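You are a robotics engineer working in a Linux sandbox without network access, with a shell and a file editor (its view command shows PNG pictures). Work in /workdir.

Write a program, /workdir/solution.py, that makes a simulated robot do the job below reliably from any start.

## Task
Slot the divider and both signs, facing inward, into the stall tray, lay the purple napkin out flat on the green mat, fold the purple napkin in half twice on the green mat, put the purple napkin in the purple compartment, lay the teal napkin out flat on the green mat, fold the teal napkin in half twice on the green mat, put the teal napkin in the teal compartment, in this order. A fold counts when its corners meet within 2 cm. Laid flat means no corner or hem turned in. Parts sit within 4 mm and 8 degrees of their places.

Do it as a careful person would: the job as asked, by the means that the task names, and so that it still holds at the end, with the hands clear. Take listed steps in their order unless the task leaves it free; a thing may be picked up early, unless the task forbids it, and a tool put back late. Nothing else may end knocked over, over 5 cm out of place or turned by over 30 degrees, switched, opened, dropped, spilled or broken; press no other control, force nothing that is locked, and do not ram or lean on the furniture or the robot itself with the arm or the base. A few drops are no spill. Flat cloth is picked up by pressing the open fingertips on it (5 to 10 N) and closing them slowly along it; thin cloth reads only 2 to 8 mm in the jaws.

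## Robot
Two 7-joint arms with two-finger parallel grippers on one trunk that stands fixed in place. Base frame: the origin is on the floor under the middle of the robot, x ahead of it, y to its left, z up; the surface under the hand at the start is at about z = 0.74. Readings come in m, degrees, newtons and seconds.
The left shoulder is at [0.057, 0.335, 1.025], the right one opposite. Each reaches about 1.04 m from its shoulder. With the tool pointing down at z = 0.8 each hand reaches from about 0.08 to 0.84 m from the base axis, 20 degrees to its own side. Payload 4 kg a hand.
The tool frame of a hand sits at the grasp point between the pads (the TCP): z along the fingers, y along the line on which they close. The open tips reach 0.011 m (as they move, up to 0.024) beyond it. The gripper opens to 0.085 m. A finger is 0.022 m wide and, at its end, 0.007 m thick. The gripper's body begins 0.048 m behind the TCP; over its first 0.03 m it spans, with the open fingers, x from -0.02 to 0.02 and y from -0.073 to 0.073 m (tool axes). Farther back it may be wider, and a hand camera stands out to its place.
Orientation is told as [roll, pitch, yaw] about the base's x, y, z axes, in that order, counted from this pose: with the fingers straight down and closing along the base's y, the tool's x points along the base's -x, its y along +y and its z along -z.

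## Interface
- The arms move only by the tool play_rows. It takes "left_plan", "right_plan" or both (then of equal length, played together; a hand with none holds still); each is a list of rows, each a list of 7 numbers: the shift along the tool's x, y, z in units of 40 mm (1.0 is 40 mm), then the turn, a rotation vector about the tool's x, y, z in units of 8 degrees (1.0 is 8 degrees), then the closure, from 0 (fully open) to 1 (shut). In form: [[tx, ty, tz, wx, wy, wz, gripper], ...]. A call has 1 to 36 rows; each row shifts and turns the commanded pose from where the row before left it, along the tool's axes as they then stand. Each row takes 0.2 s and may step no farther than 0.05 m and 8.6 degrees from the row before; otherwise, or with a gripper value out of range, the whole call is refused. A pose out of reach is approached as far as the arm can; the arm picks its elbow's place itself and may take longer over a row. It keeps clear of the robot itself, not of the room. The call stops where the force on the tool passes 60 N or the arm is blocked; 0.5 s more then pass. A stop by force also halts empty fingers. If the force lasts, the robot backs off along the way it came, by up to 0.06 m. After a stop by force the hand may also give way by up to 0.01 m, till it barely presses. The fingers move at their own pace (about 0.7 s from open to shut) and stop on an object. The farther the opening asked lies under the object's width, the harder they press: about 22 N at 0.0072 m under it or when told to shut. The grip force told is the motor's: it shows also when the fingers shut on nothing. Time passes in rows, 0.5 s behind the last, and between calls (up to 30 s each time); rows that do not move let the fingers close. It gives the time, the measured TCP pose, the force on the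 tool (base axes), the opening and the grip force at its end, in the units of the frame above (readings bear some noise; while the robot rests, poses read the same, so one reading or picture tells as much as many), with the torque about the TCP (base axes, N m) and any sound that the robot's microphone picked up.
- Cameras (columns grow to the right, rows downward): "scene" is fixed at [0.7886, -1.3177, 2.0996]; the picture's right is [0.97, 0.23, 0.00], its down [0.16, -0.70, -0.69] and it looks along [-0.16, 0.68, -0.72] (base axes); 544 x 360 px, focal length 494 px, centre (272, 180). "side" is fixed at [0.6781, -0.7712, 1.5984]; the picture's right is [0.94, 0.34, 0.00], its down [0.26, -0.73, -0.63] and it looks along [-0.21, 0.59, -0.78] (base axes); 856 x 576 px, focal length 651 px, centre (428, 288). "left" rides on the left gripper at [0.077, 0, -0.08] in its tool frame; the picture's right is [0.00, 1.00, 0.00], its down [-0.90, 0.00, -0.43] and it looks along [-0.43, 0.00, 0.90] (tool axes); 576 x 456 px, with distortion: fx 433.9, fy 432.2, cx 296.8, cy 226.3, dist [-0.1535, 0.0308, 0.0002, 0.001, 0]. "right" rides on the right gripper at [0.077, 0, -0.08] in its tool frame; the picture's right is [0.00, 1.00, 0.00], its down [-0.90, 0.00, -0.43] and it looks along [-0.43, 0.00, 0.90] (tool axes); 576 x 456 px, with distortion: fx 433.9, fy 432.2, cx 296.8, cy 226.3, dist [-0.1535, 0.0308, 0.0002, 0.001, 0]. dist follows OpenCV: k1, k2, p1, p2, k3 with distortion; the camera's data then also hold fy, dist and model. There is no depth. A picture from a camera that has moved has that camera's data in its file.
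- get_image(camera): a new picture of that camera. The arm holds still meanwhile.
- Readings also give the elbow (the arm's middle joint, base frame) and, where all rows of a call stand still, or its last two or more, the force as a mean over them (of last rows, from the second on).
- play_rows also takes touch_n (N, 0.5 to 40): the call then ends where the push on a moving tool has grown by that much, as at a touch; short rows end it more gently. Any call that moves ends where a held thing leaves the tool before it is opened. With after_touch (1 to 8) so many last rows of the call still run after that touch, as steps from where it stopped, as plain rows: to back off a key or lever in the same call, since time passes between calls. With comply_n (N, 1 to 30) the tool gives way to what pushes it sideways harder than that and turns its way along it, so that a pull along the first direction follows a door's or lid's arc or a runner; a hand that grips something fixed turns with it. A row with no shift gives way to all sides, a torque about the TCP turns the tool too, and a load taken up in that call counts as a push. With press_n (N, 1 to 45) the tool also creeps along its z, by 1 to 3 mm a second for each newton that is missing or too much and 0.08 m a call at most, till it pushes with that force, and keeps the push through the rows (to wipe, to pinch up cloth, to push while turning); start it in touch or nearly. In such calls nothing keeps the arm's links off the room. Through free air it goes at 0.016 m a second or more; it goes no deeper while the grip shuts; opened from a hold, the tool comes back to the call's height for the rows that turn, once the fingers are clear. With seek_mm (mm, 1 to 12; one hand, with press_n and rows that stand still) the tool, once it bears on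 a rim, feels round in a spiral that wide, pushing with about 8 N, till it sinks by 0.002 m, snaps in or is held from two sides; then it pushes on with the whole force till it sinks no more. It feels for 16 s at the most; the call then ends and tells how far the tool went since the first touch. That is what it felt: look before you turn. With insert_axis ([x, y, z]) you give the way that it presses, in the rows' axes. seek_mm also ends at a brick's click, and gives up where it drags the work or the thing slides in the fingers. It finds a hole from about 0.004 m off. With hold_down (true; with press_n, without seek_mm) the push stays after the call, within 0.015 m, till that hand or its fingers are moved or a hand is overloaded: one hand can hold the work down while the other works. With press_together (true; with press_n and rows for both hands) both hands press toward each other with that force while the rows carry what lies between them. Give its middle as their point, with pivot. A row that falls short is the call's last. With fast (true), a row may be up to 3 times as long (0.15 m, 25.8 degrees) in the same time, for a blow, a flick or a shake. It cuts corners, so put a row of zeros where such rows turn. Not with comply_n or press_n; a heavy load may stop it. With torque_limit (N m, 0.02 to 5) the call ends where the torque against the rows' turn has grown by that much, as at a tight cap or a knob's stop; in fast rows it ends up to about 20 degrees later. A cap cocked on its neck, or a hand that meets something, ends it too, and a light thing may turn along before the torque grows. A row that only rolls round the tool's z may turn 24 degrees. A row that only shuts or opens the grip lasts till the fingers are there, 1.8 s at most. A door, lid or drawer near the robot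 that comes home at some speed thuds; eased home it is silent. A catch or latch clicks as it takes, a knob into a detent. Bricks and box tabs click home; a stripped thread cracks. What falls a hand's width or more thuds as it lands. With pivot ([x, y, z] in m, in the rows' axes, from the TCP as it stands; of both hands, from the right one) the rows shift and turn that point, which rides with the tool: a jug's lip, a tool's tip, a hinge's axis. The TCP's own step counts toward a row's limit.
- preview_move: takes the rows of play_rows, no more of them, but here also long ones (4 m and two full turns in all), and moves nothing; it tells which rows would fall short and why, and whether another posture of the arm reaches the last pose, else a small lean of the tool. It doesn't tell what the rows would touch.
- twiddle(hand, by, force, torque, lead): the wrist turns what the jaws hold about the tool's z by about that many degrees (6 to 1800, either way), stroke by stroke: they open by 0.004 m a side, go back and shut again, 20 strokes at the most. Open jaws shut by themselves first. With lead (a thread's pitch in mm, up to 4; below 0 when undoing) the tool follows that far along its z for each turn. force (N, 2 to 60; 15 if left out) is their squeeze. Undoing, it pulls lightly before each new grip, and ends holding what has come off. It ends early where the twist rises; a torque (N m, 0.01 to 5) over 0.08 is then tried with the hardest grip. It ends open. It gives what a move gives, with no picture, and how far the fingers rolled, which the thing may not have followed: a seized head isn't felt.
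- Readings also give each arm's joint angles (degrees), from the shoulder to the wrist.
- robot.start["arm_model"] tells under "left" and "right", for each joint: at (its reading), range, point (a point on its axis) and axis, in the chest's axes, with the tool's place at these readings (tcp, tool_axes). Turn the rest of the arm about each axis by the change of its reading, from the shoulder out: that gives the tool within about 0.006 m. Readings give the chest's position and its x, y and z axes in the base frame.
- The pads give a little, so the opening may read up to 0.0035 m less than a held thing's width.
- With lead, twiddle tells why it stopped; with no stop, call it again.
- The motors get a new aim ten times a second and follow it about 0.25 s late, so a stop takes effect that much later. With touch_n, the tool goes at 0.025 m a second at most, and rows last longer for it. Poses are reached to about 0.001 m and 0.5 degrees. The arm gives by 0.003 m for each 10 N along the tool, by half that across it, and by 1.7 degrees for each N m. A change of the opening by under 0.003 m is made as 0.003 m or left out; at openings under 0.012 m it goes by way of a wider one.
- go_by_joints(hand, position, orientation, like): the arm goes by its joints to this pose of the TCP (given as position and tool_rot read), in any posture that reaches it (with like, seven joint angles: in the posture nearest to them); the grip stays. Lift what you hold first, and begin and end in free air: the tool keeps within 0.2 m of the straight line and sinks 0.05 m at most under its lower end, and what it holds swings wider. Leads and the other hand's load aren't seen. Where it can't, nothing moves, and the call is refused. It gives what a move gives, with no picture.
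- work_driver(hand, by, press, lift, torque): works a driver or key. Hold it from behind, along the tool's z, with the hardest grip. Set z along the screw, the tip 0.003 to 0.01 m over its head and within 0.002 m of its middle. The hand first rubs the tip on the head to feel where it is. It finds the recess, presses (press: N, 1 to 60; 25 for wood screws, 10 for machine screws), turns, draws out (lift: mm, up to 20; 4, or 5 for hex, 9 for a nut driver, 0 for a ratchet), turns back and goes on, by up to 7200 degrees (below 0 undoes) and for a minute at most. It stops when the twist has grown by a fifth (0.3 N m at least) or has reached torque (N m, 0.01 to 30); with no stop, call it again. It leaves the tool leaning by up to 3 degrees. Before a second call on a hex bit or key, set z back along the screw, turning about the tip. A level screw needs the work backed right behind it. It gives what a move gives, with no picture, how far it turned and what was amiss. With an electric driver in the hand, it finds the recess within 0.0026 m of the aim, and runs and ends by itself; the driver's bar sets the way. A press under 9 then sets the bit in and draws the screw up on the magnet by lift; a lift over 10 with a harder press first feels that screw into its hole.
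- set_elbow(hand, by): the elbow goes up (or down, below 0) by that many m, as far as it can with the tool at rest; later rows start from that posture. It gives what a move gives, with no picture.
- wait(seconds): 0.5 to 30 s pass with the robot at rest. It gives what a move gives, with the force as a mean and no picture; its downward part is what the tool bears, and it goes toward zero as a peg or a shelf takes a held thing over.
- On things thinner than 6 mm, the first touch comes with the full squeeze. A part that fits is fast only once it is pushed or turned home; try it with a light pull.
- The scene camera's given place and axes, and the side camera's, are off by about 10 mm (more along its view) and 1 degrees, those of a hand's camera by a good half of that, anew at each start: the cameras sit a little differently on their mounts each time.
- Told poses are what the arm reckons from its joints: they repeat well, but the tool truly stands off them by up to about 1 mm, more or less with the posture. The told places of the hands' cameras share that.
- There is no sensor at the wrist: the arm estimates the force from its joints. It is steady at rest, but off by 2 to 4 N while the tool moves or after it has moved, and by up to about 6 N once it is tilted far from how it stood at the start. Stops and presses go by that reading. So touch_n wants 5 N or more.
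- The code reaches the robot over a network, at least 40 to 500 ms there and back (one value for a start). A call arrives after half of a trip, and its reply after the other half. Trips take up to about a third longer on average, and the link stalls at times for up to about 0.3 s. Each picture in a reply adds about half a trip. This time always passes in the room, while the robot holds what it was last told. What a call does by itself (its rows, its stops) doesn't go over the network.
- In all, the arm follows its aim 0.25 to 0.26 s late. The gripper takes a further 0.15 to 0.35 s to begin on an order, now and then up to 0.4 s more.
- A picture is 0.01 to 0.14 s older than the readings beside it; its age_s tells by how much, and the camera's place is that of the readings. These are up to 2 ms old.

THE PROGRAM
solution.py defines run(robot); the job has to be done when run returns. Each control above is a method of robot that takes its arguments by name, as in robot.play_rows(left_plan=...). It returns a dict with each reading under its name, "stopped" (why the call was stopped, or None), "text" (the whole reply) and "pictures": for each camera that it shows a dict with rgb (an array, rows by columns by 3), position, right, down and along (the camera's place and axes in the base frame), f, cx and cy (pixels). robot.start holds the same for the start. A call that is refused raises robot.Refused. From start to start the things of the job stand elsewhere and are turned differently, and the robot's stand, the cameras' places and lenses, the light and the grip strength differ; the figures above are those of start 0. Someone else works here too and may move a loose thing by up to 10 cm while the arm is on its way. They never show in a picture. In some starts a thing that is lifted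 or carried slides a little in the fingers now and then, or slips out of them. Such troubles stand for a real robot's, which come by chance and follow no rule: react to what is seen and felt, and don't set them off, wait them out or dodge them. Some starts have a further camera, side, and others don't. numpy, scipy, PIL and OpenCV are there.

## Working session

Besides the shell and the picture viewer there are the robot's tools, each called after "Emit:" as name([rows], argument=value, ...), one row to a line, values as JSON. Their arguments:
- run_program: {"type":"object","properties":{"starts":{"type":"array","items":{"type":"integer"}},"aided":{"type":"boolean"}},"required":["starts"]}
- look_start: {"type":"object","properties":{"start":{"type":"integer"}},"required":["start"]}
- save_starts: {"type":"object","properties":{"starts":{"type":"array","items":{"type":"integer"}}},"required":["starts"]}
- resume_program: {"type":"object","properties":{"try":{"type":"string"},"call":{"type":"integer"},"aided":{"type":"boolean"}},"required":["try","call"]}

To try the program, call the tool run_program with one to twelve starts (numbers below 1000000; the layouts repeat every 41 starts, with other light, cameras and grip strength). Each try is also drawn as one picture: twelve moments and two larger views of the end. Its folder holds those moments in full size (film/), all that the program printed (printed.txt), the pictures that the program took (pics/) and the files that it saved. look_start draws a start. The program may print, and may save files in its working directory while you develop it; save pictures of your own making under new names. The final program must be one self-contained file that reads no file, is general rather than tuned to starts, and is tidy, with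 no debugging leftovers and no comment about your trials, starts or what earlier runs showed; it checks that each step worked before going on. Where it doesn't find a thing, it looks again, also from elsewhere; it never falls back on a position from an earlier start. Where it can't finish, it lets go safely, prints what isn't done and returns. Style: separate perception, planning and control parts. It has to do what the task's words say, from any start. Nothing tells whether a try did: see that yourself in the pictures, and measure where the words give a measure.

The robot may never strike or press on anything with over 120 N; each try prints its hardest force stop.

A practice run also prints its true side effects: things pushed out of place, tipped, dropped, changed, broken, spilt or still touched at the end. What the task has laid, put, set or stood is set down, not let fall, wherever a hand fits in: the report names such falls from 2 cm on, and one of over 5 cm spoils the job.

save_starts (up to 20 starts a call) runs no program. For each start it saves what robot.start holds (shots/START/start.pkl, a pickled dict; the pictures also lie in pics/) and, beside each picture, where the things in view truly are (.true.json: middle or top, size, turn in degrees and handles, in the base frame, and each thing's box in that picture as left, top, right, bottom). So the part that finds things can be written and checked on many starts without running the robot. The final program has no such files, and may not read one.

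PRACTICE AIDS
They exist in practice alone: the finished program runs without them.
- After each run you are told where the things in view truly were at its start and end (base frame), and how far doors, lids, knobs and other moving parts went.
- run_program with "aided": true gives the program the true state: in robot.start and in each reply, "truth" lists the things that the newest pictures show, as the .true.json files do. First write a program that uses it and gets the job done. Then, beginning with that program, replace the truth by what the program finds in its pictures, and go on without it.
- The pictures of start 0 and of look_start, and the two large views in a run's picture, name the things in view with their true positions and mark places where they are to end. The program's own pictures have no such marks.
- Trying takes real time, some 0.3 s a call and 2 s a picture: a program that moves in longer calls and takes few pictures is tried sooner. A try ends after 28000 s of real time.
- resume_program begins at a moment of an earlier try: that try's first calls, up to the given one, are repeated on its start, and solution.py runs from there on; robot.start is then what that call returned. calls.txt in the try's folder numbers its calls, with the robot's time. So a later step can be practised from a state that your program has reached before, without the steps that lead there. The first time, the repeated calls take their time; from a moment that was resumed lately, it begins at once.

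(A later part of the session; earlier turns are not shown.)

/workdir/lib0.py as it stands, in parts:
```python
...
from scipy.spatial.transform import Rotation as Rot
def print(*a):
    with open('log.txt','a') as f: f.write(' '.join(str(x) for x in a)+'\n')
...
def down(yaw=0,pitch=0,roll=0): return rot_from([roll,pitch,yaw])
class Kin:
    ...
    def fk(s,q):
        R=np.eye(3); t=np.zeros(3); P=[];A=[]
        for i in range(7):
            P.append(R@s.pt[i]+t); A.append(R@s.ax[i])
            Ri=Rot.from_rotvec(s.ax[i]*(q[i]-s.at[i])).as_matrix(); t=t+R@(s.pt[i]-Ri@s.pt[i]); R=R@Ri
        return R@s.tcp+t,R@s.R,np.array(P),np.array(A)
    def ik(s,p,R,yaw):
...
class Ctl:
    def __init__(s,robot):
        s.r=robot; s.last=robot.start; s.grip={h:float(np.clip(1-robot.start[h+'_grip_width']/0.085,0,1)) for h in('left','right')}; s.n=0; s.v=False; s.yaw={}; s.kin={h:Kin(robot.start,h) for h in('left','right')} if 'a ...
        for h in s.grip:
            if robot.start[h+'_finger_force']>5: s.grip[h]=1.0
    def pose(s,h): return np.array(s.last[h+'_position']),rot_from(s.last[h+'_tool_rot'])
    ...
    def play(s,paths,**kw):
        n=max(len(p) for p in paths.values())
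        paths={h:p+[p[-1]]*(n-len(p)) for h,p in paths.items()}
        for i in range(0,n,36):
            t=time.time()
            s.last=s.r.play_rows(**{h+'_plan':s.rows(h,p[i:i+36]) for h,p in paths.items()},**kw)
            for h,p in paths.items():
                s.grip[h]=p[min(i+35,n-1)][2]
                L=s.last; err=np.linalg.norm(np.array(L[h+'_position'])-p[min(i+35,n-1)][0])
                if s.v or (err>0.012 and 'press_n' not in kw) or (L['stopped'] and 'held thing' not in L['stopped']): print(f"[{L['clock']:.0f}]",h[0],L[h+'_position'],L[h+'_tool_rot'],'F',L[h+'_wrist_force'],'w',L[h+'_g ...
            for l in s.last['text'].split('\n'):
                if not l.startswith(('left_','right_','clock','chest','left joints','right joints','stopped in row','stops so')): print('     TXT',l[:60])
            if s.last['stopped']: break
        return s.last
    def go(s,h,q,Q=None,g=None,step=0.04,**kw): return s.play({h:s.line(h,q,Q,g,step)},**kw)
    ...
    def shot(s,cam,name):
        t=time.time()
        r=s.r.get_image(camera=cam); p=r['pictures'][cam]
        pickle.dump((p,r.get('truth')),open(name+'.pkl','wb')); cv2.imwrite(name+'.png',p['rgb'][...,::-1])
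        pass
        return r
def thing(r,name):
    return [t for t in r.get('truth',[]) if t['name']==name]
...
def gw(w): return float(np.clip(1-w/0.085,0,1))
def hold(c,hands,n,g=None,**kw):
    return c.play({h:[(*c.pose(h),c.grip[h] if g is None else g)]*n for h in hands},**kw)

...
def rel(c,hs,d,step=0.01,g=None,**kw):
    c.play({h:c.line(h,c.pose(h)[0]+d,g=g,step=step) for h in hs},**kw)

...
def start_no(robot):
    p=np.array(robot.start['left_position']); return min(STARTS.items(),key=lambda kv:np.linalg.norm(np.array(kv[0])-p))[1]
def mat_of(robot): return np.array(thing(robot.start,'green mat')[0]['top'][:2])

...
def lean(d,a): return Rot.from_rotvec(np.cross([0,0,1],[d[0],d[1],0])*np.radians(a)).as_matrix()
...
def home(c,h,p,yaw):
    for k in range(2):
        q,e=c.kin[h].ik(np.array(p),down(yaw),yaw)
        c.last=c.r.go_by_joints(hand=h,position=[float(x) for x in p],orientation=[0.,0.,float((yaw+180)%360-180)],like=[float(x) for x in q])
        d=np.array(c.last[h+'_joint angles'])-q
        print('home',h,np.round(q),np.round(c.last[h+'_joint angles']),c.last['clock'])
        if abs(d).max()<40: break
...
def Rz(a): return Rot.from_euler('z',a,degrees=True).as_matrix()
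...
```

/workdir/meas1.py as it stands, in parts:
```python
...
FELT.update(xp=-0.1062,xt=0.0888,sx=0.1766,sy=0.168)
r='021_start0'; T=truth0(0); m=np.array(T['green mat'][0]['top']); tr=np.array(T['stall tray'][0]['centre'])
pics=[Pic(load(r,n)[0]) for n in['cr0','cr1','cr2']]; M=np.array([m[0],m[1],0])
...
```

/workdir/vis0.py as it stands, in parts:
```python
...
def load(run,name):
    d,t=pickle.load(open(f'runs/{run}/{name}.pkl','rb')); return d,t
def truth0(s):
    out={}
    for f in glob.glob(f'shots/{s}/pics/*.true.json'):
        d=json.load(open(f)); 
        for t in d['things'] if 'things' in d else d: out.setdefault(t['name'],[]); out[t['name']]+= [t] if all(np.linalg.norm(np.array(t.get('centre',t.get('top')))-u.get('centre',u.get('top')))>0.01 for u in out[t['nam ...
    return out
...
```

View /workdir/v/m.png

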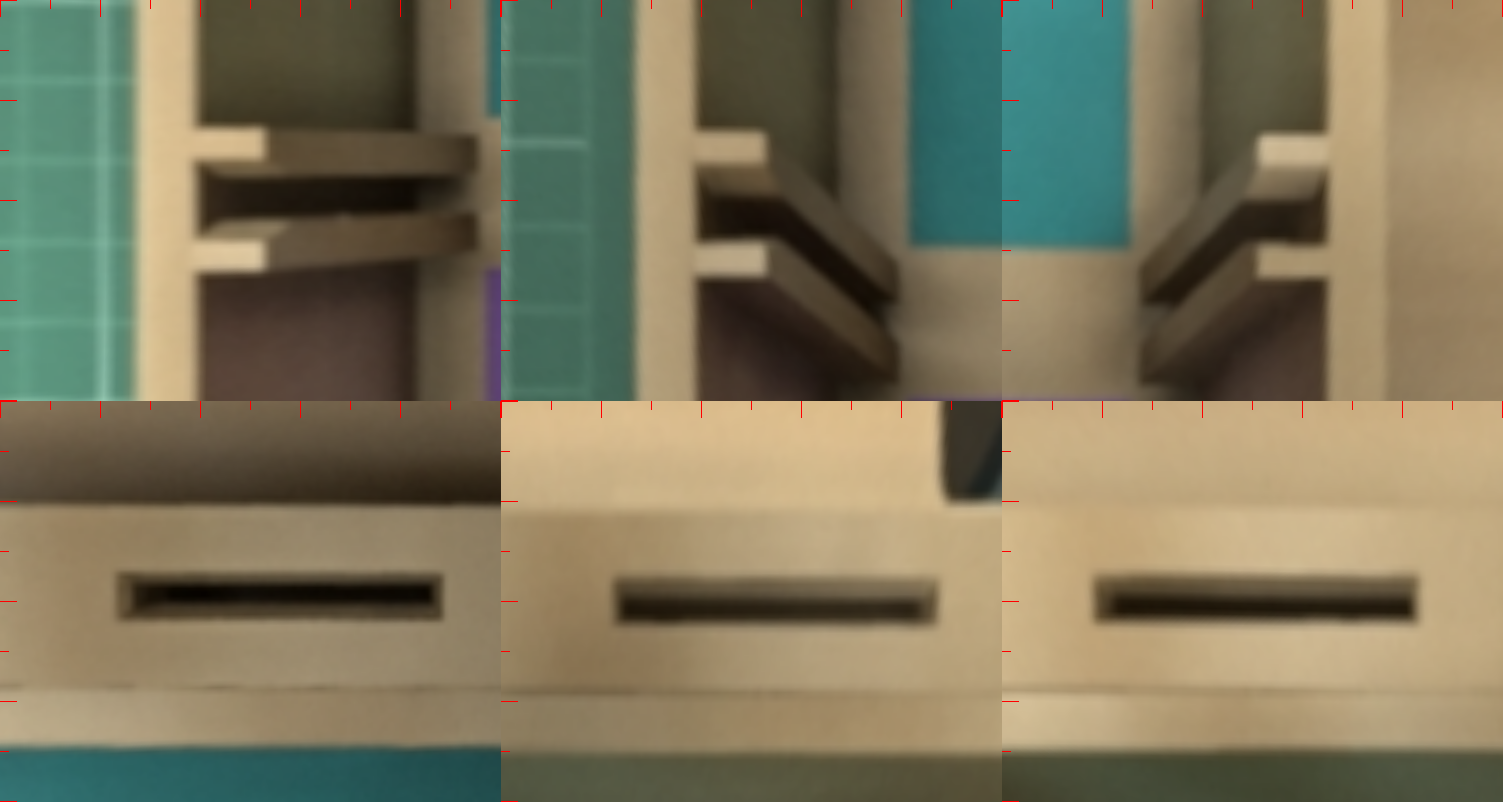

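```bash
cd /workdir
python - <<'E'
import sys; sys.path.insert(0,'/workdir')
from vis0 import *
for s in range(41):
    T=truth0(s); m=np.array(T['green mat'][0]['top']); d=T['plywood divider'][0]; sg=T['stall sign']
    R=np.array([0.057,-0.335]); st=pickle.load(open(f'shots/{s}/start.pkl','rb'))
    ds=[np.linalg.norm(np.array(t['centre'][:2])-R) for t in [d]+sg]
    print(s,m[:2],np.round(np.array(d['centre'][:2])-m[:2],3),d['yaw'],[t['yaw'] for t in sg],np.round(ds,2),'side' if 'side' in st['pictures'] else '',np.round(st['chest position'],3) if s<3 else '')
E
```

```text
0 [ 0.45  -0.035] [ 0.267 -0.081] -87.0 [-87.0, -87.0] [0.7  0.67 0.64] side [ 0.    -0.     1.025]
1 [ 0.4   -0.035] [ 0.262 -0.106] -115.0 [-115.0, -115.0] [0.64 0.64 0.57] side [-0.    -0.     1.025]
2 [ 0.4   -0.035] [ 0.257 -0.076] -81.0 [-81.0, -81.0] [0.64 0.61 0.59] side [-0.     0.     1.025]
3 [ 0.4   -0.035] [ 0.265 -0.071] -82.0 [-82.0, -82.0] [0.65 0.62 0.6 ] side 
4 [0.4   0.065] [ 0.262 -0.062] -88.0 [-88.0, -88.0] [0.69 0.68 0.63] side 
5 [0.45  0.015] [ 0.261 -0.06 ] -85.0 [-85.0, -85.0] [0.72 0.69 0.66] side 
6 [ 0.4   -0.035] [ 0.262 -0.069] -91.0 [-91.0, -91.0] [0.65 0.63 0.59] side 
7 [ 0.4   -0.035] [ 0.257 -0.061] -82.0 [-82.0, -82.0] [0.65 0.62 0.59] side 
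8 [0.45  0.015] [ 0.265 -0.071] -96.0 [-96.0, -96.0] [0.71 0.7  0.65] side 
9 [0.45  0.015] [ 0.263 -0.073] -89.0 [-89.0, -89.0] [0.71 0.69 0.65] side 
10 [ 0.45  -0.085] [ 0.262 -0.094] -104.0 [-104.0, -104.0] [0.67 0.66 0.61] side 
11 [ 0.4   -0.035] [ 0.258 -0.078] -85.0 [-85.0, -85.0] [0.64 0.61 0.59] side 
12 [ 0.4   -0.035] [ 0.257 -0.082] -96.0 [-96.0, -96.0] [0.64 0.62 0.58] side 
13 [0.4   0.065] [ 0.267 -0.073] -96.0 [-96.0, -96.0] [0.69 0.69 0.63] side 
14 [0.4   0.065] [ 0.263 -0.062] -86.0 [-86.0, -86.0] [0.69 0.68 0.63] side 
15 [0.4   0.015] [ 0.263 -0.065] -104.0 [-104.0, -104.0] [0.67 0.67 0.61] side 
16 [ 0.45  -0.035] [ 0.262 -0.06 ] -90.0 [-90.0, -90.0] [0.7  0.68 0.64] side 
17 [ 0.4   -0.035] [ 0.262 -0.089] -103.0 [-103.0, -103.0] [0.64 0.63 0.58] side 
18 [0.45  0.215] [ 0.262 -0.06 ] -90.0 [-90.0, -90.0] [0.82 0.81 0.75] side 
19 [0.45  0.015] [ 0.263 -0.078] -90.0 [-90.0, -90.0] [0.71 0.69 0.65] side 
20 [0.45  0.015] [ 0.258 -0.071] -84.0 [-84.0, -84.0] [0.71 0.68 0.65] side 
21 [0.45  0.015] [ 0.262 -0.077] -90.0 [-90.0, -90.0] [0.71 0.69 0.65] side 
22 [ 0.45  -0.085] [ 0.265 -0.062] -87.0 [-87.0, -87.0] [0.68 0.66 0.63] side 
23 [0.4   0.015] [ 0.262 -0.06 ] -90.0 [-90.0, -90.0] [0.67 0.65 0.61] side 
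24 [ 0.4   -0.035] [ 0.264 -0.073] -95.0 [-95.0, -95.0] [0.65 0.63 0.59] side 
25 [ 0.4   -0.035] [ 0.259 -0.066] -97.0 [-97.0, -97.0] [0.65 0.63 0.59] side 
26 [0.45  0.015] [ 0.26  -0.061] -89.0 [-89.0, -89.0] [0.71 0.69 0.65] side 
27 [0.4   0.065] [ 0.259 -0.063] -93.0 [-93.0, -93.0] [0.69 0.68 0.63] side 
28 [0.45  0.015] [ 0.268 -0.067] -95.0 [-95.0, -95.0] [0.72 0.71 0.66] side 
29 [0.4   0.065] [ 0.262 -0.06 ] -90.0 [-90.0, -90.0] [0.69 0.68 0.63] side 
30 [ 0.4   -0.035] [ 0.262 -0.06 ] -90.0 [-90.0, -90.0] [0.65 0.63 0.59] side 
31 [0.4   0.065] [ 0.262 -0.06 ] -90.0 [-90.0, -90.0] [0.69 0.68 0.63] side 
32 [ 0.4   -0.035] [ 0.262 -0.06 ] -90.0 [-90.0, -90.0] [0.65 0.63 0.59] side 
33 [ 0.4   -0.035] [ 0.262 -0.06 ] -90.0 [-90.0, -90.0] [0.65 0.63 0.59] side 
34 [ 0.4   -0.035] [ 0.262 -0.06 ] -90.0 [-90.0, -90.0] [0.65 0.63 0.59] side 
35 [ 0.4   -0.035] [ 0.262 -0.06 ] -90.0 [-90.0, -90.0] [0.65 0.63 0.59] side 
36 [ 0.4   -0.035] [ 0.262 -0.06 ] -90.0 [-90.0, -90.0] [0.65 0.63 0.59] side 
37 [ 0.4   -0.035] [ 0.262 -0.06 ] -90.0 [-90.0, -90.0] [0.65 0.63 0.59] side 
38 [ 0.4   -0.035] [ 0.262 -0.06 ] -90.0 [-90.0, -90.0] [0.65 0.63 0.59] side 
39 [ 0.4   -0.035] [ 0.262 -0.06 ] -90.0 [-90.0, -90.0] [0.65 0.63 0.59] side 
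40 [ 0.4   -0.035] [ 0.262 -0.06 ] -90.0 [-90.0, -90.0] [0.65 0.63 0.59] side 
```

```bash
cd /workdir && cat > r2.py <<'E'
exec(open('lib0.py').read().replace('def print','def _print'))
st=pickle.load(open('shots/18/start.pkl','rb')); K=Kin(st,'right')
print(np.round(K.pt,3)); print(np.round(K.ax,2)); print(K.tcp, np.round(np.degrees(K.at)))
x,R,P,A=K.fk(K.at); print([round(np.linalg.norm(P[i]-P[j]),3) for i,j in[(1,3),(3,5)]],np.linalg.norm(x-P[5]))
for p in [(0.712,0.155),(0.712,-0.05),(0.78,0.2),(0.68,-0.168),(0.475,-0.12),(0.68,-0.47)]:
  for z in(0.79,0.86):
    o=[]
    for a in (0,10,20,30):
        q,e=K.ik(np.array([*p,z]),lean(Y,-a)@down(270),270); o.append((round(e*1000),round(q[3]),round(q[5]),round(q[6])))
    print(p,z,o)
print(lean(Y,-20)@down(270))
E
python r2.py
```

```text
[[ 0.06  -0.33   0.896]
 [ 0.062 -0.335  1.025]
 [ 0.165 -0.312  1.207]
 [ 0.269 -0.277  1.386]
 [ 0.436 -0.392  1.337]
 [ 0.519 -0.453  1.314]
 [ 0.519 -0.453  1.146]]
[[ 0.    0.    1.  ]
 [-0.28  0.96  0.  ]
 [-0.48 -0.14 -0.86]
 [ 0.47  0.79 -0.39]
 [-0.78  0.58  0.22]
 [ 0.59  0.81 -0.  ]
 [-0.    0.    1.  ]]
[ 0.5189 -0.4534  1.0042] [  16.   30.   51.   84.  -24.   77. -144.]
[np.float64(0.421), np.float64(0.314)] 0.3095000161550883
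(0.712, 0.155) 0.79 [(524, 2, 117, 28), (294, 2, 117, 33), (178, 2, 94, 55), (0, 11, 74, 68)]
(0.712, 0.155) 0.86 [(521, 2, 117, 24), (486, 2, 117, 40), (220, 2, 102, 49), (38, 2, 85, 62)]
(0.712, -0.05) 0.79 [(0, 28, 80, 67), (0, 39, 70, 74), (0, 46, 64, 84), (0, 51, 62, 95)]
(0.712, -0.05) 0.86 [(0, 20, 90, 67), (0, 34, 79, 73), (0, 42, 72, 81), (0, 48, 68, 91)]
(0.78, 0.2) 0.79 [(724, 2, 117, 0), (683, 2, 105, 0), (493, 2, 117, 0), (356, 2, 82, 47)]
(0.78, 0.2) 0.86 [(706, 2, 102, -11), (307, 2, 83, 34), (355, 2, 84, 37), (259, 2, 80, 44)]
(0.68, -0.168) 0.79 [(0, 58, 63, 75), (0, 62, 59, 86), (0, 64, 58, 98), (0, 65, 60, 109)]
(0.68, -0.168) 0.86 [(0, 54, 72, 75), (0, 58, 68, 84), (0, 61, 66, 94), (0, 63, 66, 104)]
(0.475, -0.12) 0.79 [(0, 102, 38, 63), (0, 106, 33, 84), (0, 110, 32, 110), (0, 112, 36, 132)]
(0.475, -0.12) 0.86 [(0, 98, 49, 63), (0, 103, 43, 79), (0, 107, 41, 99), (0, 110, 43, 119)]
(0.68, -0.47) 0.79 [(0, 60, 62, 103), (0, 55, 68, 112), (0, 49, 75, 118), (0, 42, 83, 122)]
(0.68, -0.47) 0.86 [(0, 56, 71, 103), (0, 51, 76, 110), (0, 46, 82, 116), (0, 39, 90, 119)]
[[ 2.22044605e-16  1.00000000e+00  0.00000000e+00]
 [ 9.39692621e-01 -2.08653677e-16  3.42020143e-01]
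 [ 3.42020143e-01 -7.59437276e-17 -9.39692621e-01]]
```

```bash
cd /workdir && cat > ex18.py <<'E'
SS=[0,1,2,4,5,8,10,13,15,18,22,30]
SH={'left':np.array([0.06,0.335,1.025]),'right':np.array([0.06,-0.335,1.025])}
def show(c,tag,name,near):
    t=thing(c.last,name)
    if not t: print(tag,'unseen'); return
    t=min(t,key=lambda t:np.linalg.norm(np.array(t['centre'][:2])-near[:2])); print(tag,np.round((np.array(t['centre'])-near)*1000).astype(int),t['yaw'],t['tilt'],t['foot_top_z']); return t
def choose(pts):
    for a in range(0,45,4):
        for h in('right','left'):
            d=-Y if h=='right' else Y; R=lean(d,a)@down(180)
            if all(np.linalg.norm(np.array([*p,0.85])-R[:,2]*0.31-SH[h])<0.722 for p in pts): return h,d,a
def turn(c,h,p,yaw,L=np.eye(3),g=None):
    p0,R=c.pose(h); y0=np.degrees(np.arctan2(-R[1,0],-R[0,0]))%360; w=Rot.from_matrix(R@down(y0).T).as_rotvec(); w1=Rot.from_matrix(L).as_rotvec()
    n=int(max((abs(yaw-y0)+np.degrees(np.linalg.norm(w-w1)))/8,np.linalg.norm(p-p0)/0.04))+1
    c.play({h:[(p0+(np.array(p)-p0)*t,Rot.from_rotvec(w*(1-t)+w1*t).as_matrix()@down(y0+(yaw-y0)*t),c.grip[h] if g is None else g) for t in np.arange(1,n+1)/n]})
def err(c,h,p,R):
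    q,Q=c.pose(h); return np.round((q-p)*1000,1),np.round(np.degrees(Rot.from_matrix(Q@R.T).as_rotvec()),1)
@safe
def run(robot):
    c=Ctl(robot); s=start_no(robot); m=mat_of(robot); i=SS.index(s)
    home(c,'left',[m[0],m[1]+0.35,1.05],270); home(c,'right',[m[0],m[1]-0.05,1.0],90)
    for k,y in enumerate((90,180,270)): turn(c,'right',np.array([m[0],m[1]-0.05,1.0]),y); c.shot('right','kr%d'%k)
    turn(c,'right',np.array([m[0],m[1]-0.35,1.05]),270); c.shot('right','kr3')
    for k,y in enumerate((270,180,90)): turn(c,'left',np.array([m[0],m[1]+0.03,1.0]),y); c.shot('left','kl%d'%k)
    turn(c,'left',np.array([m[0],m[1]+0.35,1.05]),90); c.shot('left','kl3'); c.shot('scene','ks')
    tr=np.array(thing(robot.start,'stall tray')[0]['centre'])
    sg=sorted(thing(robot.start,'stall sign'),key=lambda t:t['centre'][1])
    jobs=[('plywood divider',thing(robot.start,'plywood divider')[0],np.array([-0.009,0,0.767-0.757]),0.022),('stall sign',sg[0],np.array([0.194,-0.048,0.79-0.757]),0.03),('stall sign',sg[1],np.array([0.194,0.048,0.79-0.757]),0.03)]
    for j,(name,t,off,hh) in enumerate(jobs):
        a=np.array(t['centre']); h,d,al=choose([a[:2],tr[:2]+off[:2]]); Y0={'right':270,'left':90}[h]; N='j%d'%j
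        r=t['yaw']+90; print('#',name,h,al)
        turn(c,h,np.array([*(a[:2]+d*0.05-X*0.02),0.93]),Y0+r,lean(d,al+5),0); c.shot(h,N+'a'); t=show(c,'seen',name,a); a=np.array(t['centre']); r=t['yaw']+90
        if j==1 and al==0:
            turn(c,h,np.array([*(a[:2]-X*0.05),0.90]),340); c.shot(h,N+'f'); turn(c,h,np.array([*(a[:2]),0.90]),200); c.shot(h,N+'g')
        R=Rz(r)@lean(d,al)@down(Y0); tip=a+[0,0,hh-0.02]; p=tip-R[:,2]*0.024
        turn(c,h,p+[0,0,0.05],Y0+r,R@down(Y0+r).T,gw(0.024)); hold(c,[h],2); c.shot(h,N+'b'); show(c,'above',name,a)
        c.go(h,p,R,step=0.015); e0=err(c,h,p,R); c.go(h,p,R); print('settle',e0,err(c,h,p,R))
        hold(c,[h],1,g=1); hold(c,[h],2); print('grip',c.last[h+'_grip_width'],c.last[h+'_finger_force'],c.last[h+'_wrist_force']); c.shot(h,N+'c')
        P=R.T@(a-c.pose(h)[0]); c.go(h,p+[0,0,0.02],R,step=0.007); F=c.last[h+'_wrist_force']; c.go(h,p+[0,0,0.075],R,step=0.02); c.shot(h,N+'d'); show(c,'lifted %s'%F,name,c.pose(h)[0]+c.pose(h)[1]@P)
        turn(c,h,np.array([*(tr[:2]+off[:2]),p[2]+0.075]),Y0,lean(d,al)); c.shot(h,N+'e'); show(c,'carried',name,c.pose(h)[0]+c.pose(h)[1]@P)
        tt=show(c,'tray','stall tray',tr); tr=np.array(tt['centre']); ry=tt['yaw']+90; g=tr+Rz(ry)@off; R=Rz(ry)@lean(d,al)@down(Y0)
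        at=lambda c_,Q=R:(c_-Q@P,Q)
        if j==0:
            e=np.array([0,[0,1.5,-1.5,3][i%4],0])/1000+np.array([[0,1.5,-2.5][i//4],0,0])/1000; print('offset',e*1000); g1=g+e
            Q=lean(Y,2.5)@R
            c.go(h,*at(g1+[0,-0.002,0.029+0.012],Q),step=0.02); c.go(h,*at(g1+[0,-0.002,0.029+0.012],Q)); c.shot(h,N+'h')
            for nm,dd,QQ,kw in(('in',[0,-0.002,0.029-0.001],Q,dict(touch_n=8)),('side',[0,0.002,0.029-0.001],Q,{}),('in2',[0,0.002,0.029-0.008],Q,dict(touch_n=10)),('level',[0,0.001,0.029-0.010],R,{}),('seat',[0,0.001,-0.003],R,dict(touch_n=12))):
                c.go(h,*at(g1+dd,QQ),step=0.004,**kw); print(nm,err(c,h,*at(g1+dd,QQ))[0],c.last[h+'_wrist_force'])
        else:
            e=np.array([[0,0],[1,0],[0,1],[2,0],[0,2],[-1.5,-1.5],[0,-3],[3,0]][(i*2+j)%8]+[0])/1000; print('offset',e*1000); g1=g+e
            c.go(h,*at(g1+[0,0,0.02]),step=0.02); c.go(h,*at(g1+[0,0,0.02])); c.shot(h,N+'h')
            c.go(h,*at(g1+[0,0,-0.003]),step=0.003,touch_n=8); z=(c.pose(h)[0]+c.pose(h)[1]@P-g)[2]; print('in',round(z*1000,1),c.last[h+'_wrist_force'])
            if z>0.004:
                kw={'insert_axis':[float(x) for x in c.pose(h)[1].T@[0,0,-1]]}; t0=c.last['clock']
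                hold(c,[h],2,press_n=10,seek_mm=4,**kw); print('seek',np.round((c.pose(h)[0]+c.pose(h)[1]@P-g)*1000,1),round(c.last['clock']-t0,1),c.last['text'][:200].replace('\n',' '))
        c.shot(h,N+'i'); hold(c,[h],1,g=gw(0.02)); hold(c,[h],1); rel(c,[h],[0,0,0.08],step=0.02); rel(c,[h],[*(d*0.04),0.04],g=0); c.shot(h,N+'j'); show(c,'DONE',name,g); tt=show(c,'tray','stall tray',tr); tr=np.array(tt['centre'])
        if h=='left' or al>0: turn(c,h,np.array([m[0],m[1]+0.35*d[1],1.05]),Y0)
E
cat lib0.py ex18.py > solution.py; cat last.sh
```

```text
n=$(ls runs | tail -1 | cut -c1-3); date
for d in $(ls -d runs/${n}_* | sort -V); do echo == $d; cut -c1-220 $d/log.txt | grep -Ev "${1:-^(turn|slide|touch|jump)}" | sed 's/d01,12,23,30,02,13//'; done
```

Emit:
run_program(starts=[0,1,2,4,5,8,10,13,15,18,22,30], aided=true)

```text
start 0: the program ran to its end; ended at 122 s after 102 calls; force stops 0; side effects: none; picture: runs/022_start0/film.png
truly, at the start (base frame, m): plywood divider middle [0.717, -0.116, 0.767], turned -87.0 degrees; stall sign middle [0.671, -0.07, 0.776], turned -87.0 degrees; stall sign middle [0.675, -0.166, 0.776], turned -87.0 degrees; purple napkin middle [0.42, 0.29, 0.74], its own corners [[0.28, 0.43, 0.74], [0.28, 0.15, 0.74], [0.56, 0.15, 0.74], [0.56, 0.43, 0.74]], 100% lying open; green mat top [0.45, -0.035, 0.74], turned -90.0 degrees; purple compartment top [0.38, -0.37, 0.745], turned -90.0 degrees; teal napkin middle [0.72, 0.29, 0.74], its own corners [[0.58, 0.43, 0.74], [0.58, 0.15, 0.74], [0.86, 0.15, 0.74], [0.86, 0.43, 0.74]], 100% lying open; teal compartment top [0.571, -0.37, 0.745], turned -90.0 degrees; stall tray middle [0.485, -0.37, 0.757], turned -90.0 degrees
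truly, at the end (base frame, m): plywood divider middle [0.476, -0.369, 0.767], turned -90.0 degrees; stall sign middle [0.679, -0.321, 0.79], turned -90.0 degrees; stall sign middle [0.679, -0.417, 0.79], turned -90.0 degrees; purple napkin middle [0.42, 0.29, 0.74], its own corners [[0.28, 0.43, 0.74], [0.28, 0.15, 0.74], [0.56, 0.15, 0.74], [0.56, 0.43, 0.74]], 100% lying open; green mat top [0.45, -0.035, 0.74], turned -90.0 degrees; purple compartment top [0.38, -0.37, 0.745], turned -90.0 degrees; teal napkin middle [0.72, 0.29, 0.74], its own corners [[0.58, 0.43, 0.74], [0.58, 0.15, 0.74], [0.86, 0.15, 0.74], [0.86, 0.43, 0.74]], 100% lying open; teal compartment top [0.571, -0.369, 0.745], turned -90.0 degrees; stall tray middle [0.485, -0.369, 0.757], turned -90.0 degrees; sign block middle [0.692, -0.117, 0.75], turned -87.0 degrees

start 1: the program ran to its end; ended at 182 s after 104 calls; force stops 0; side effects: none; picture: runs/022_start1/film.png
truly, at the start (base frame, m): plywood divider middle [0.662, -0.141, 0.767], turned -115.0 degrees; stall sign middle [0.643, -0.079, 0.776], turned -115.0 degrees; stall sign middle [0.602, -0.166, 0.776], turned -115.0 degrees; purple napkin middle [0.37, 0.29, 0.74], its own corners [[0.23, 0.43, 0.74], [0.23, 0.15, 0.74], [0.51, 0.15, 0.74], [0.51, 0.43, 0.74]], 100% lying open; green mat top [0.4, -0.035, 0.74], turned -90.0 degrees; purple compartment top [0.33, -0.37, 0.745], turned -90.0 degrees; teal napkin middle [0.67, 0.29, 0.74], its own corners [[0.53, 0.43, 0.74], [0.53, 0.15, 0.74], [0.81, 0.15, 0.74], [0.81, 0.43, 0.74]], 100% lying open; teal compartment top [0.521, -0.37, 0.745], turned -90.0 degrees; sign block middle [0.642, -0.132, 0.75], turned -115.0 degrees; stall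 tray middle [0.435, -0.37, 0.757], turned -90.0 degrees
truly, at the end (base frame, m): plywood divider middle [0.427, -0.366, 0.767], turned -90.0 degrees; stall sign middle [0.63, -0.32, 0.79], turned -90.0 degrees; stall sign middle [0.629, -0.415, 0.79], turned -90.0 degrees; purple napkin middle [0.37, 0.29, 0.74], its own corners [[0.23, 0.43, 0.74], [0.23, 0.15, 0.74], [0.51, 0.15, 0.74], [0.51, 0.43, 0.74]], 100% lying open; green mat top [0.4, -0.035, 0.74], turned -90.0 degrees; purple compartment top [0.331, -0.366, 0.745], turned -90.0 degrees; teal napkin middle [0.67, 0.29, 0.74], its own corners [[0.53, 0.43, 0.74], [0.53, 0.15, 0.74], [0.81, 0.15, 0.74], [0.81, 0.43, 0.74]], 100% lying open; teal compartment top [0.522, -0.367, 0.745], turned -90.0 degrees; stall tray middle [0.435, -0.366, 0.757], turned -90.0 degrees; sign block middle [0.641, -0.132, 0.75], turned -115.0 degrees

start 2: the program ran to its end; ended at 143 s after 103 calls; force stops 0; side effects: none; picture: runs/022_start2/film.png
truly, at the start (base frame, m): plywood divider middle [0.657, -0.111, 0.767], turned -81.0 degrees; stall sign middle [0.606, -0.07, 0.776], turned -81.0 degrees; stall sign middle [0.62, -0.165, 0.776], turned -81.0 degrees; purple napkin middle [0.37, 0.29, 0.74], its own corners [[0.23, 0.43, 0.74], [0.23, 0.15, 0.74], [0.51, 0.15, 0.74], [0.51, 0.43, 0.74]], 100% lying open; green mat top [0.4, -0.035, 0.74], turned -90.0 degrees; purple compartment top [0.331, -0.37, 0.745], turned -90.0 degrees; teal napkin middle [0.67, 0.29, 0.74], its own corners [[0.53, 0.43, 0.74], [0.53, 0.15, 0.74], [0.81, 0.15, 0.74], [0.81, 0.43, 0.74]], 100% lying open; teal compartment top [0.522, -0.37, 0.745], turned -90.0 degrees; stall tray middle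 [0.435, -0.37, 0.757], turned -90.0 degrees; sign block middle [0.635, -0.115, 0.75], turned -81.0 degrees
truly, at the end (base frame, m): plywood divider middle [0.424, -0.372, 0.767], turned -90.0 degrees; stall sign middle [0.627, -0.323, 0.79], turned -90.0 degrees; stall sign middle [0.627, -0.419, 0.79], turned -90.0 degrees; purple napkin middle [0.37, 0.29, 0.74], its own corners [[0.23, 0.43, 0.74], [0.23, 0.15, 0.74], [0.51, 0.15, 0.74], [0.51, 0.43, 0.74]], 100% lying open; green mat top [0.4, -0.035, 0.74], turned -90.0 degrees; purple compartment top [0.329, -0.371, 0.745], turned -90.0 degrees; teal napkin middle [0.67, 0.29, 0.74], its own corners [[0.53, 0.43, 0.74], [0.53, 0.15, 0.74], [0.81, 0.15, 0.74], [0.81, 0.43, 0.74]], 100% lying open; teal compartment top [0.52, -0.371, 0.745], turned -90.0 degrees; stall tray middle [0.433, -0.371, 0.757], turned -90.0 degrees; sign block middle [0.635, -0.115, 0.75], turned -81.0 degrees

start 4: the program ran to its end; ended at 157 s after 102 calls; force stops 0; side effects: none; picture: runs/022_start4/film.png
truly, at the start (base frame, m): plywood divider middle [0.662, 0.003, 0.767], turned -88.0 degrees; stall sign middle [0.617, 0.05, 0.776], turned -88.0 degrees; stall sign middle [0.619, -0.046, 0.776], turned -88.0 degrees; purple napkin middle [0.37, 0.39, 0.74], its own corners [[0.23, 0.53, 0.74], [0.23, 0.25, 0.74], [0.51, 0.25, 0.74], [0.51, 0.53, 0.74]], 100% lying open; green mat top [0.4, 0.065, 0.74], turned -90.0 degrees; purple compartment top [0.33, -0.27, 0.745], turned -90.0 degrees; teal napkin middle [0.67, 0.39, 0.74], its own corners [[0.53, 0.53, 0.74], [0.53, 0.25, 0.74], [0.81, 0.25, 0.74], [0.81, 0.53, 0.74]], 100% lying open; teal compartment top [0.521, -0.27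, 0.745], turned -90.0 degrees; sign block middle [0.64, 0.003, 0.75], turned -88.0 degrees; stall tray middle [0.435, -0.27, 0.757], turned -90.0 degrees
truly, at the end (base frame, m): plywood divider middle [0.426, -0.266, 0.767], turned -91.0 degrees; stall sign middle [0.63, -0.222, 0.79], turned -91.0 degrees; stall sign middle [0.628, -0.318, 0.79], turned -91.0 degrees; purple napkin middle [0.37, 0.39, 0.74], its own corners [[0.23, 0.53, 0.74], [0.23, 0.25, 0.74], [0.51, 0.25, 0.74], [0.51, 0.53, 0.74]], 100% lying open; green mat top [0.4, 0.065, 0.74], turned -90.0 degrees; purple compartment top [0.33, -0.265, 0.745], turned -91.0 degrees; teal napkin middle [0.67, 0.39, 0.74], its own corners [[0.53, 0.53, 0.74], [0.53, 0.25, 0.74], [0.81, 0.25, 0.74], [0.81, 0.53, 0.74]], 100% lying open; teal compartment top [0.521, -0.268, 0.745], turned -91.0 degrees; stall tray middle [0.435, -0.267, 0.757], turned -91.0 degrees; sign block middle [0.639, 0.002, 0.75], turned -88.0 degrees

start 5: the program ran to its end; ended at 148 s after 103 calls; force stops 0; side effects: none; picture: runs/022_start5/film.png
truly, at the start (base frame, m): plywood divider middle [0.711, -0.045, 0.767], turned -85.0 degrees; stall sign middle [0.663, -0.002, 0.776], turned -85.0 degrees; stall sign middle [0.671, -0.097, 0.776], turned -85.0 degrees; purple napkin middle [0.42, 0.34, 0.74], its own corners [[0.28, 0.48, 0.74], [0.28, 0.2, 0.74], [0.56, 0.2, 0.74], [0.56, 0.48, 0.74]], 100% lying open; green mat top [0.45, 0.015, 0.74], turned -90.0 degrees; purple compartment top [0.38, -0.32, 0.745], turned -90.0 degrees; teal napkin middle [0.72, 0.34, 0.74], its own corners [[0.58, 0.48, 0.74], [0.58, 0.2, 0.74], [0.86, 0.2, 0.74], [0.86, 0.48, 0.74]], 100%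 lying open; teal compartment top [0.571, -0.32, 0.745], turned -90.0 degrees; sign block middle [0.689, -0.047, 0.75], turned -85.0 degrees; stall tray middle [0.485, -0.32, 0.757], turned -90.0 degrees
truly, at the end (base frame, m): plywood divider middle [0.478, -0.319, 0.767], turned -90.0 degrees; stall sign middle [0.68, -0.271, 0.79], turned -90.0 degrees; stall sign middle [0.68, -0.367, 0.79], turned -90.0 degrees; purple napkin middle [0.42, 0.34, 0.74], its own corners [[0.28, 0.48, 0.74], [0.28, 0.2, 0.74], [0.56, 0.2, 0.74], [0.56, 0.48, 0.74]], 100% lying open; green mat top [0.45, 0.015, 0.74], turned -90.0 degrees; purple compartment top [0.382, -0.319, 0.745], turned -90.0 degrees; teal napkin middle [0.72, 0.34, 0.74], its own corners [[0.58, 0.48, 0.74], [0.58, 0.2, 0.74], [0.86, 0.2, 0.74], [0.86, 0.48, 0.74]], 100% lying open; teal compartment top [0.573, -0.319, 0.745], turned -90.0 degrees; stall tray middle [0.486, -0.319, 0.757], turned -90.0 degrees; sign block middle [0.689, -0.047, 0.75], turned -85.0 degrees

start 8: the program ran to its end; ended at 153 s after 105 calls; force stops 0; side effects: none; picture: runs/022_start8/film.png
truly, at the start (base frame, m): plywood divider middle [0.715, -0.056, 0.767], turned -96.0 degrees; stall sign middle [0.676, -0.003, 0.776], turned -96.0 degrees; stall sign middle [0.666, -0.099, 0.776], turned -96.0 degrees; purple napkin middle [0.42, 0.34, 0.74], its own corners [[0.28, 0.48, 0.74], [0.28, 0.2, 0.74], [0.56, 0.2, 0.74], [0.56, 0.48, 0.74]], 100% lying open; green mat top [0.45, 0.015, 0.74], turned -90.0 degrees; purple compartment top [0.381, -0.32, 0.745], turned -90.0 degrees; teal napkin middle [0.72, 0.34, 0.74], its own corners [[0.58, 0.48, 0.74], [0.58, 0.2, 0.74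], [0.86, 0.2, 0.74], [0.86, 0.48, 0.74]], 100% lying open; teal compartment top [0.572, -0.32, 0.745], turned -90.0 degrees; stall tray middle [0.485, -0.32, 0.757], turned -90.0 degrees; sign block middle [0.693, -0.054, 0.75], turned -96.0 degrees
truly, at the end (base frame, m): plywood divider middle [0.478, -0.314, 0.767], turned -90.0 degrees; stall sign middle [0.681, -0.268, 0.79], turned -90.0 degrees; stall sign middle [0.68, -0.363, 0.79], turned -90.0 degrees; purple napkin middle [0.42, 0.34, 0.74], its own corners [[0.28, 0.48, 0.74], [0.28, 0.2, 0.74], [0.56, 0.2, 0.74], [0.56, 0.48, 0.74]], 100% lying open; green mat top [0.45, 0.015, 0.74], turned -90.0 degrees; purple compartment top [0.382, -0.315, 0.745], turned -90.0 degrees; teal napkin middle [0.72, 0.34, 0.74], its own corners [[0.58, 0.48, 0.74], [0.58, 0.2, 0.74], [0.86, 0.2, 0.74], [0.86, 0.48, 0.74]], 100% lying open; teal compartment top [0.573, -0.315, 0.745], turned -90.0 degrees; stall tray middle [0.487, -0.315, 0.757], turned -90.0 degrees; sign block middle [0.694, -0.053, 0.75], turned -96.0 degrees

start 10: the program ran to its end; ended at 168 s after 102 calls; force stops 0; side effects: none; picture: runs/022_start10/film.png
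truly, at the start (base frame, m): plywood divider middle [0.712, -0.179, 0.767], turned -104.0 degrees; stall sign middle [0.68, -0.122, 0.776], turned -104.0 degrees; stall sign middle [0.658, -0.215, 0.776], turned -104.0 degrees; purple napkin middle [0.42, 0.24, 0.74], its own corners [[0.28, 0.38, 0.74], [0.28, 0.1, 0.74], [0.56, 0.1, 0.74], [0.56, 0.38, 0.74]], 100% lying open; green mat top [0.45, -0.085, 0.74], turned -90.0 degrees; purple compartment top [0.38, -0.42, 0.745], turned -90.0 degrees; teal napkin middle [0.72, 0.24, 0.74], its own corners [[0.58, 0.38, 0.74], [0.58, 0.1, 0.74], [0.86, 0.1, 0.74], [0.86, 0.38, 0.74]], 100% lying open; teal compartment top [0.571, -0.42, 0.745], turned -90.0 degrees; sign block middle [0.69, -0.173, 0.75], turned -104.0 degrees; stall tray middle [0.485, -0.42, 0.757], turned -90.0 degrees
truly, at the end (base frame, m): plywood divider middle [0.479, -0.421, 0.767], turned -90.0 degrees; stall sign middle [0.682, -0.373, 0.79], turned -90.0 degrees; stall sign middle [0.681, -0.469, 0.79], turned -90.0 degrees; purple napkin middle [0.42, 0.24, 0.74], its own corners [[0.28, 0.38, 0.74], [0.28, 0.1, 0.74], [0.56, 0.1, 0.74], [0.56, 0.38, 0.74]], 100% lying open; green mat top [0.45, -0.085, 0.74], turned -90.0 degrees; purple compartment top [0.383, -0.42, 0.745], turned -90.0 degrees; teal napkin middle [0.72, 0.24, 0.74], its own corners [[0.58, 0.38, 0.74], [0.58, 0.1, 0.74], [0.86, 0.1, 0.74], [0.86, 0.38, 0.74]], 100% lying open; teal compartment top [0.574, -0.421, 0.745], turned -90.0 degrees; stall tray middle [0.488, -0.42, 0.757], turned -90.0 degrees; sign block middle [0.691, -0.174, 0.75], turned -104.0 degrees

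start 13: the program ran to its end; ended at 158 s after 103 calls; force stops 0; side effects: none; picture: runs/022_start13/film.png
truly, at the start (base frame, m): plywood divider middle [0.667, -0.008, 0.767], turned -96.0 degrees; stall sign middle [0.628, 0.044, 0.776], turned -96.0 degrees; stall sign middle [0.619, -0.051, 0.776], turned -96.0 degrees; purple napkin middle [0.37, 0.39, 0.74], its own corners [[0.23, 0.53, 0.74], [0.23, 0.25, 0.74], [0.51, 0.25, 0.74], [0.51, 0.53, 0.74]], 100% lying open; green mat top [0.4, 0.065, 0.74], turned -90.0 degrees; purple compartment top [0.33, -0.27, 0.745], turned -90.0 degrees; teal napkin middle [0.67, 0.39, 0.74], its own corners [[0.53, 0.53, 0.74], [0.53, 0.25, 0.74], [0.81, 0.25, 0.74], [0.81, 0.53, 0.74]], 100% lying open; teal compartment top [0.521, -0.27, 0.745], turned -90.0 degrees; stall tray middle [0.435, -0.27, 0.757], turned -90.0 degrees; sign block middle [0.645, -0.006, 0.75], turned -96.0 degrees
truly, at the end (base frame, m): plywood divider middle [0.426, -0.265, 0.767], turned -91.0 degrees; stall sign middle [0.629, -0.219, 0.79], turned -90.0 degrees; stall sign middle [0.628, -0.315, 0.79], turned -91.0 degrees; purple napkin middle [0.37, 0.39, 0.74], its own corners [[0.23, 0.53, 0.74], [0.23, 0.25, 0.74], [0.51, 0.25, 0.74], [0.51, 0.53, 0.74]], 100% lying open; green mat top [0.4, 0.065, 0.74], turned -90.0 degrees; purple compartment top [0.33, -0.264, 0.745], turned -91.0 degrees; teal napkin middle [0.67, 0.39, 0.74], its own corners [[0.53, 0.53, 0.74], [0.53, 0.25, 0.74], [0.81, 0.25, 0.74], [0.81, 0.53, 0.74]], 100% lying open; teal compartment top [0.521, -0.266, 0.745], turned -91.0 degrees; stall tray middle [0.434, -0.265, 0.757], turned -91.0 degrees; sign block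 middle [0.646, -0.006, 0.75], turned -96.0 degrees

start 15: the program ran to its end; ended at 143 s after 102 calls; force stops 0; side effects: none; picture: runs/022_start15/film.png
truly, at the start (base frame, m): plywood divider middle [0.663, -0.05, 0.767], turned -104.0 degrees; stall sign middle [0.631, 0.007, 0.776], turned -104.0 degrees; stall sign middle [0.609, -0.087, 0.776], turned -104.0 degrees; purple napkin middle [0.37, 0.34, 0.74], its own corners [[0.23, 0.48, 0.74], [0.23, 0.2, 0.74], [0.51, 0.2, 0.74], [0.51, 0.48, 0.74]], 100% lying open; green mat top [0.4, 0.015, 0.74], turned -90.0 degrees; purple compartment top [0.331, -0.32, 0.745], turned -90.0 degrees; teal napkin middle [0.67, 0.34, 0.74], its own corners [[0.53, 0.48, 0.74], [0.53, 0.2, 0.74], [0.81, 0.2, 0.74], [0.81, 0.48, 0.74]], 100% lying open; teal compartment top [0.522, -0.32, 0.745], turned -90.0 degrees; sign block middle [0.641, -0.045, 0.75], turned -104.0 degrees; stall tray middle [0.435, -0.32, 0.757], turned -90.0 degrees
truly, at the end (base frame, m): plywood divider middle [0.477, -0.249, 0.771], turned -98.0 degrees; stall sign middle [0.629, -0.271, 0.79], turned -90.0 degrees; stall sign middle [0.629, -0.368, 0.79], turned -90.0 degrees; purple napkin middle [0.37, 0.34, 0.74], its own corners [[0.23, 0.48, 0.74], [0.23, 0.2, 0.74], [0.51, 0.2, 0.74], [0.51, 0.48, 0.74]], 100% lying open; green mat top [0.4, 0.015, 0.74], turned -90.0 degrees; purple compartment top [0.331, -0.32, 0.745], turned -90.0 degrees; teal napkin middle [0.67, 0.34, 0.74], its own corners [[0.53, 0.48, 0.74], [0.53, 0.2, 0.74], [0.81, 0.2, 0.74], [0.81, 0.48, 0.74]], 100% lying open; teal compartment top [0.522, -0.32, 0.745], turned -90.0 degrees; stall tray middle [0.435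, -0.32, 0.757], turned -90.0 degrees; sign block middle [0.641, -0.045, 0.75], turned -104.0 degrees

start 18: the program ran to its end; ended at 69 s after 61 calls; force stops 0; side effects: none; picture: runs/022_start18/film.png
truly, at the start (base frame, m): plywood divider middle [0.712, 0.155, 0.767], turned -90.0 degrees; stall sign middle [0.668, 0.203, 0.776], turned -90.0 degrees; stall sign middle [0.668, 0.107, 0.776], turned -90.0 degrees; purple napkin middle [0.42, 0.54, 0.74], its own corners [[0.28, 0.68, 0.74], [0.28, 0.4, 0.74], [0.56, 0.4, 0.74], [0.56, 0.68, 0.74]], 100% lying open; green mat top [0.45, 0.215, 0.74], turned -90.0 degrees; purple compartment top [0.381, -0.12, 0.745], turned -90.0 degrees; teal napkin middle [0.72, 0.54, 0.74], its own corners [[0.58, 0.68, 0.74], [0.58, 0.4, 0.74], [0.86, 0.4, 0.74], [0.86, 0.68, 0.74]], 100% lying open; teal compartment top [0.572, -0.12, 0.745], turned -90.0 degrees; stall tray middle [0.485, -0.12, 0.757], turned -90.0 degrees
truly, at the end (base frame, m): plywood divider middle [0.537, -0.056, 0.789], turned -90.0 degrees; stall sign middle [0.668, 0.203, 0.776], turned -90.0 degrees; stall sign middle [0.668, 0.107, 0.776], turned -90.0 degrees; purple napkin middle [0.42, 0.54, 0.74], its own corners [[0.28, 0.68, 0.74], [0.28, 0.4, 0.74], [0.56, 0.4, 0.74], [0.56, 0.68, 0.74]], 100% lying open; green mat top [0.45, 0.215, 0.74], turned -90.0 degrees; purple compartment top [0.381, -0.12, 0.745], turned -90.0 degrees; teal napkin middle [0.72, 0.54, 0.74], its own corners [[0.58, 0.68, 0.74], [0.58, 0.4, 0.74], [0.86, 0.4, 0.74], [0.86, 0.68, 0.74]], 100% lying open; teal compartment top [0.572, -0.12, 0.745], turned -90.0 degrees; stall tray middle [0.485, -0.12, 0.757], turned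 -90.0 degrees; sign block middle [0.69, 0.155, 0.75], turned -90.0 degrees

start 22: the program ran to its end; ended at 122 s after 102 calls; force stops 0; side effects: none; picture: runs/022_start22/film.png
truly, at the start (base frame, m): plywood divider middle [0.715, -0.147, 0.767], turned -87.0 degrees; stall sign middle [0.669, -0.101, 0.776], turned -87.0 degrees; stall sign middle [0.673, -0.197, 0.776], turned -87.0 degrees; purple napkin middle [0.433, 0.24, 0.74], its own corners [[0.294, 0.381, 0.74], [0.292, 0.101, 0.74], [0.572, 0.099, 0.74], [0.574, 0.379, 0.74]], 100% lying open; green mat top [0.45, -0.085, 0.74], turned -90.0 degrees; purple compartment top [0.38, -0.42, 0.745], turned -90.0 degrees; teal napkin middle [0.72, 0.24, 0.74], its own corners [[0.58, 0.38, 0.74], [0.58, 0.1, 0.74], [0.86, 0.1, 0.74], [0.86, 0.38, 0.74]], 100% lying open; teal compartment top [0.571, -0.42, 0.745], turned -90.0 degrees; stall tray middle [0.485, -0.42, 0.757], turned -90.0 degrees
truly, at the end (base frame, m): plywood divider middle [0.473, -0.42, 0.767], turned -90.0 degrees; stall sign middle [0.677, -0.373, 0.79], turned -90.0 degrees; stall sign middle [0.676, -0.469, 0.79], turned -90.0 degrees; purple napkin middle [0.433, 0.24, 0.74], its own corners [[0.294, 0.381, 0.74], [0.292, 0.101, 0.74], [0.572, 0.099, 0.74], [0.574, 0.379, 0.74]], 100% lying open; green mat top [0.45, -0.085, 0.74], turned -90.0 degrees; purple compartment top [0.378, -0.421, 0.745], turned -90.0 degrees; teal napkin middle [0.72, 0.24, 0.74], its own corners [[0.58, 0.38, 0.74], [0.58, 0.1, 0.74], [0.86, 0.1, 0.74], [0.86, 0.38, 0.74]], 100% lying open; teal compartment top [0.569, -0.421, 0.745], turned -90.0 degrees; stall tray middle [0.482, -0.421, 0.757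], turned -90.0 degrees; sign block middle [0.692, -0.148, 0.75], turned -87.0 degrees

start 30: the program ran to its end; ended at 145 s after 103 calls; force stops 0; side effects: none; picture: runs/022_start30/film.png
truly, at the start (base frame, m): plywood divider middle [0.662, -0.095, 0.767], turned -90.0 degrees; stall sign middle [0.618, -0.047, 0.776], turned -90.0 degrees; stall sign middle [0.618, -0.143, 0.776], turned -90.0 degrees; purple napkin middle [0.37, 0.29, 0.74], its own corners [[0.23, 0.43, 0.74], [0.23, 0.15, 0.74], [0.51, 0.15, 0.74], [0.51, 0.43, 0.74]], 100% lying open; green mat top [0.4, -0.035, 0.74], turned -90.0 degrees; purple compartment top [0.331, -0.37, 0.745], turned -90.0 degrees; teal napkin middle [0.67, 0.29, 0.74], its own corners [[0.53, 0.43, 0.74], [0.53, 0.15, 0.74], [0.81, 0.15, 0.74], [0.81, 0.43, 0.74]], 100% lying open; teal compartment top [0.522, -0.37, 0.745], turned -90.0 degrees; stall tray middle [0.435, -0.37, 0.757], turned -90.0 degrees; sign block middle [0.64, -0.095, 0.75], turned -90.0 degrees
truly, at the end (base frame, m): plywood divider middle [0.423, -0.364, 0.767], turned -90.0 degrees; stall sign middle [0.626, -0.316, 0.79], turned -90.0 degrees; stall sign middle [0.626, -0.412, 0.79], turned -90.0 degrees; purple napkin middle [0.37, 0.29, 0.74], its own corners [[0.23, 0.43, 0.74], [0.23, 0.15, 0.74], [0.51, 0.15, 0.74], [0.51, 0.43, 0.74]], 100% lying open; green mat top [0.4, -0.035, 0.74], turned -90.0 degrees; purple compartment top [0.328, -0.364, 0.745], turned -90.0 degrees; teal napkin middle [0.67, 0.29, 0.74], its own corners [[0.53, 0.43, 0.74], [0.53, 0.15, 0.74], [0.81, 0.15, 0.74], [0.81, 0.43, 0.74]], 100% lying open; teal compartment top [0.519, -0.364, 0.745], turned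 -90.0 degrees; stall tray middle [0.432, -0.364, 0.757], turned -90.0 degrees; sign block middle [0.64, -0.095, 0.75], turned -90.0 degrees
```

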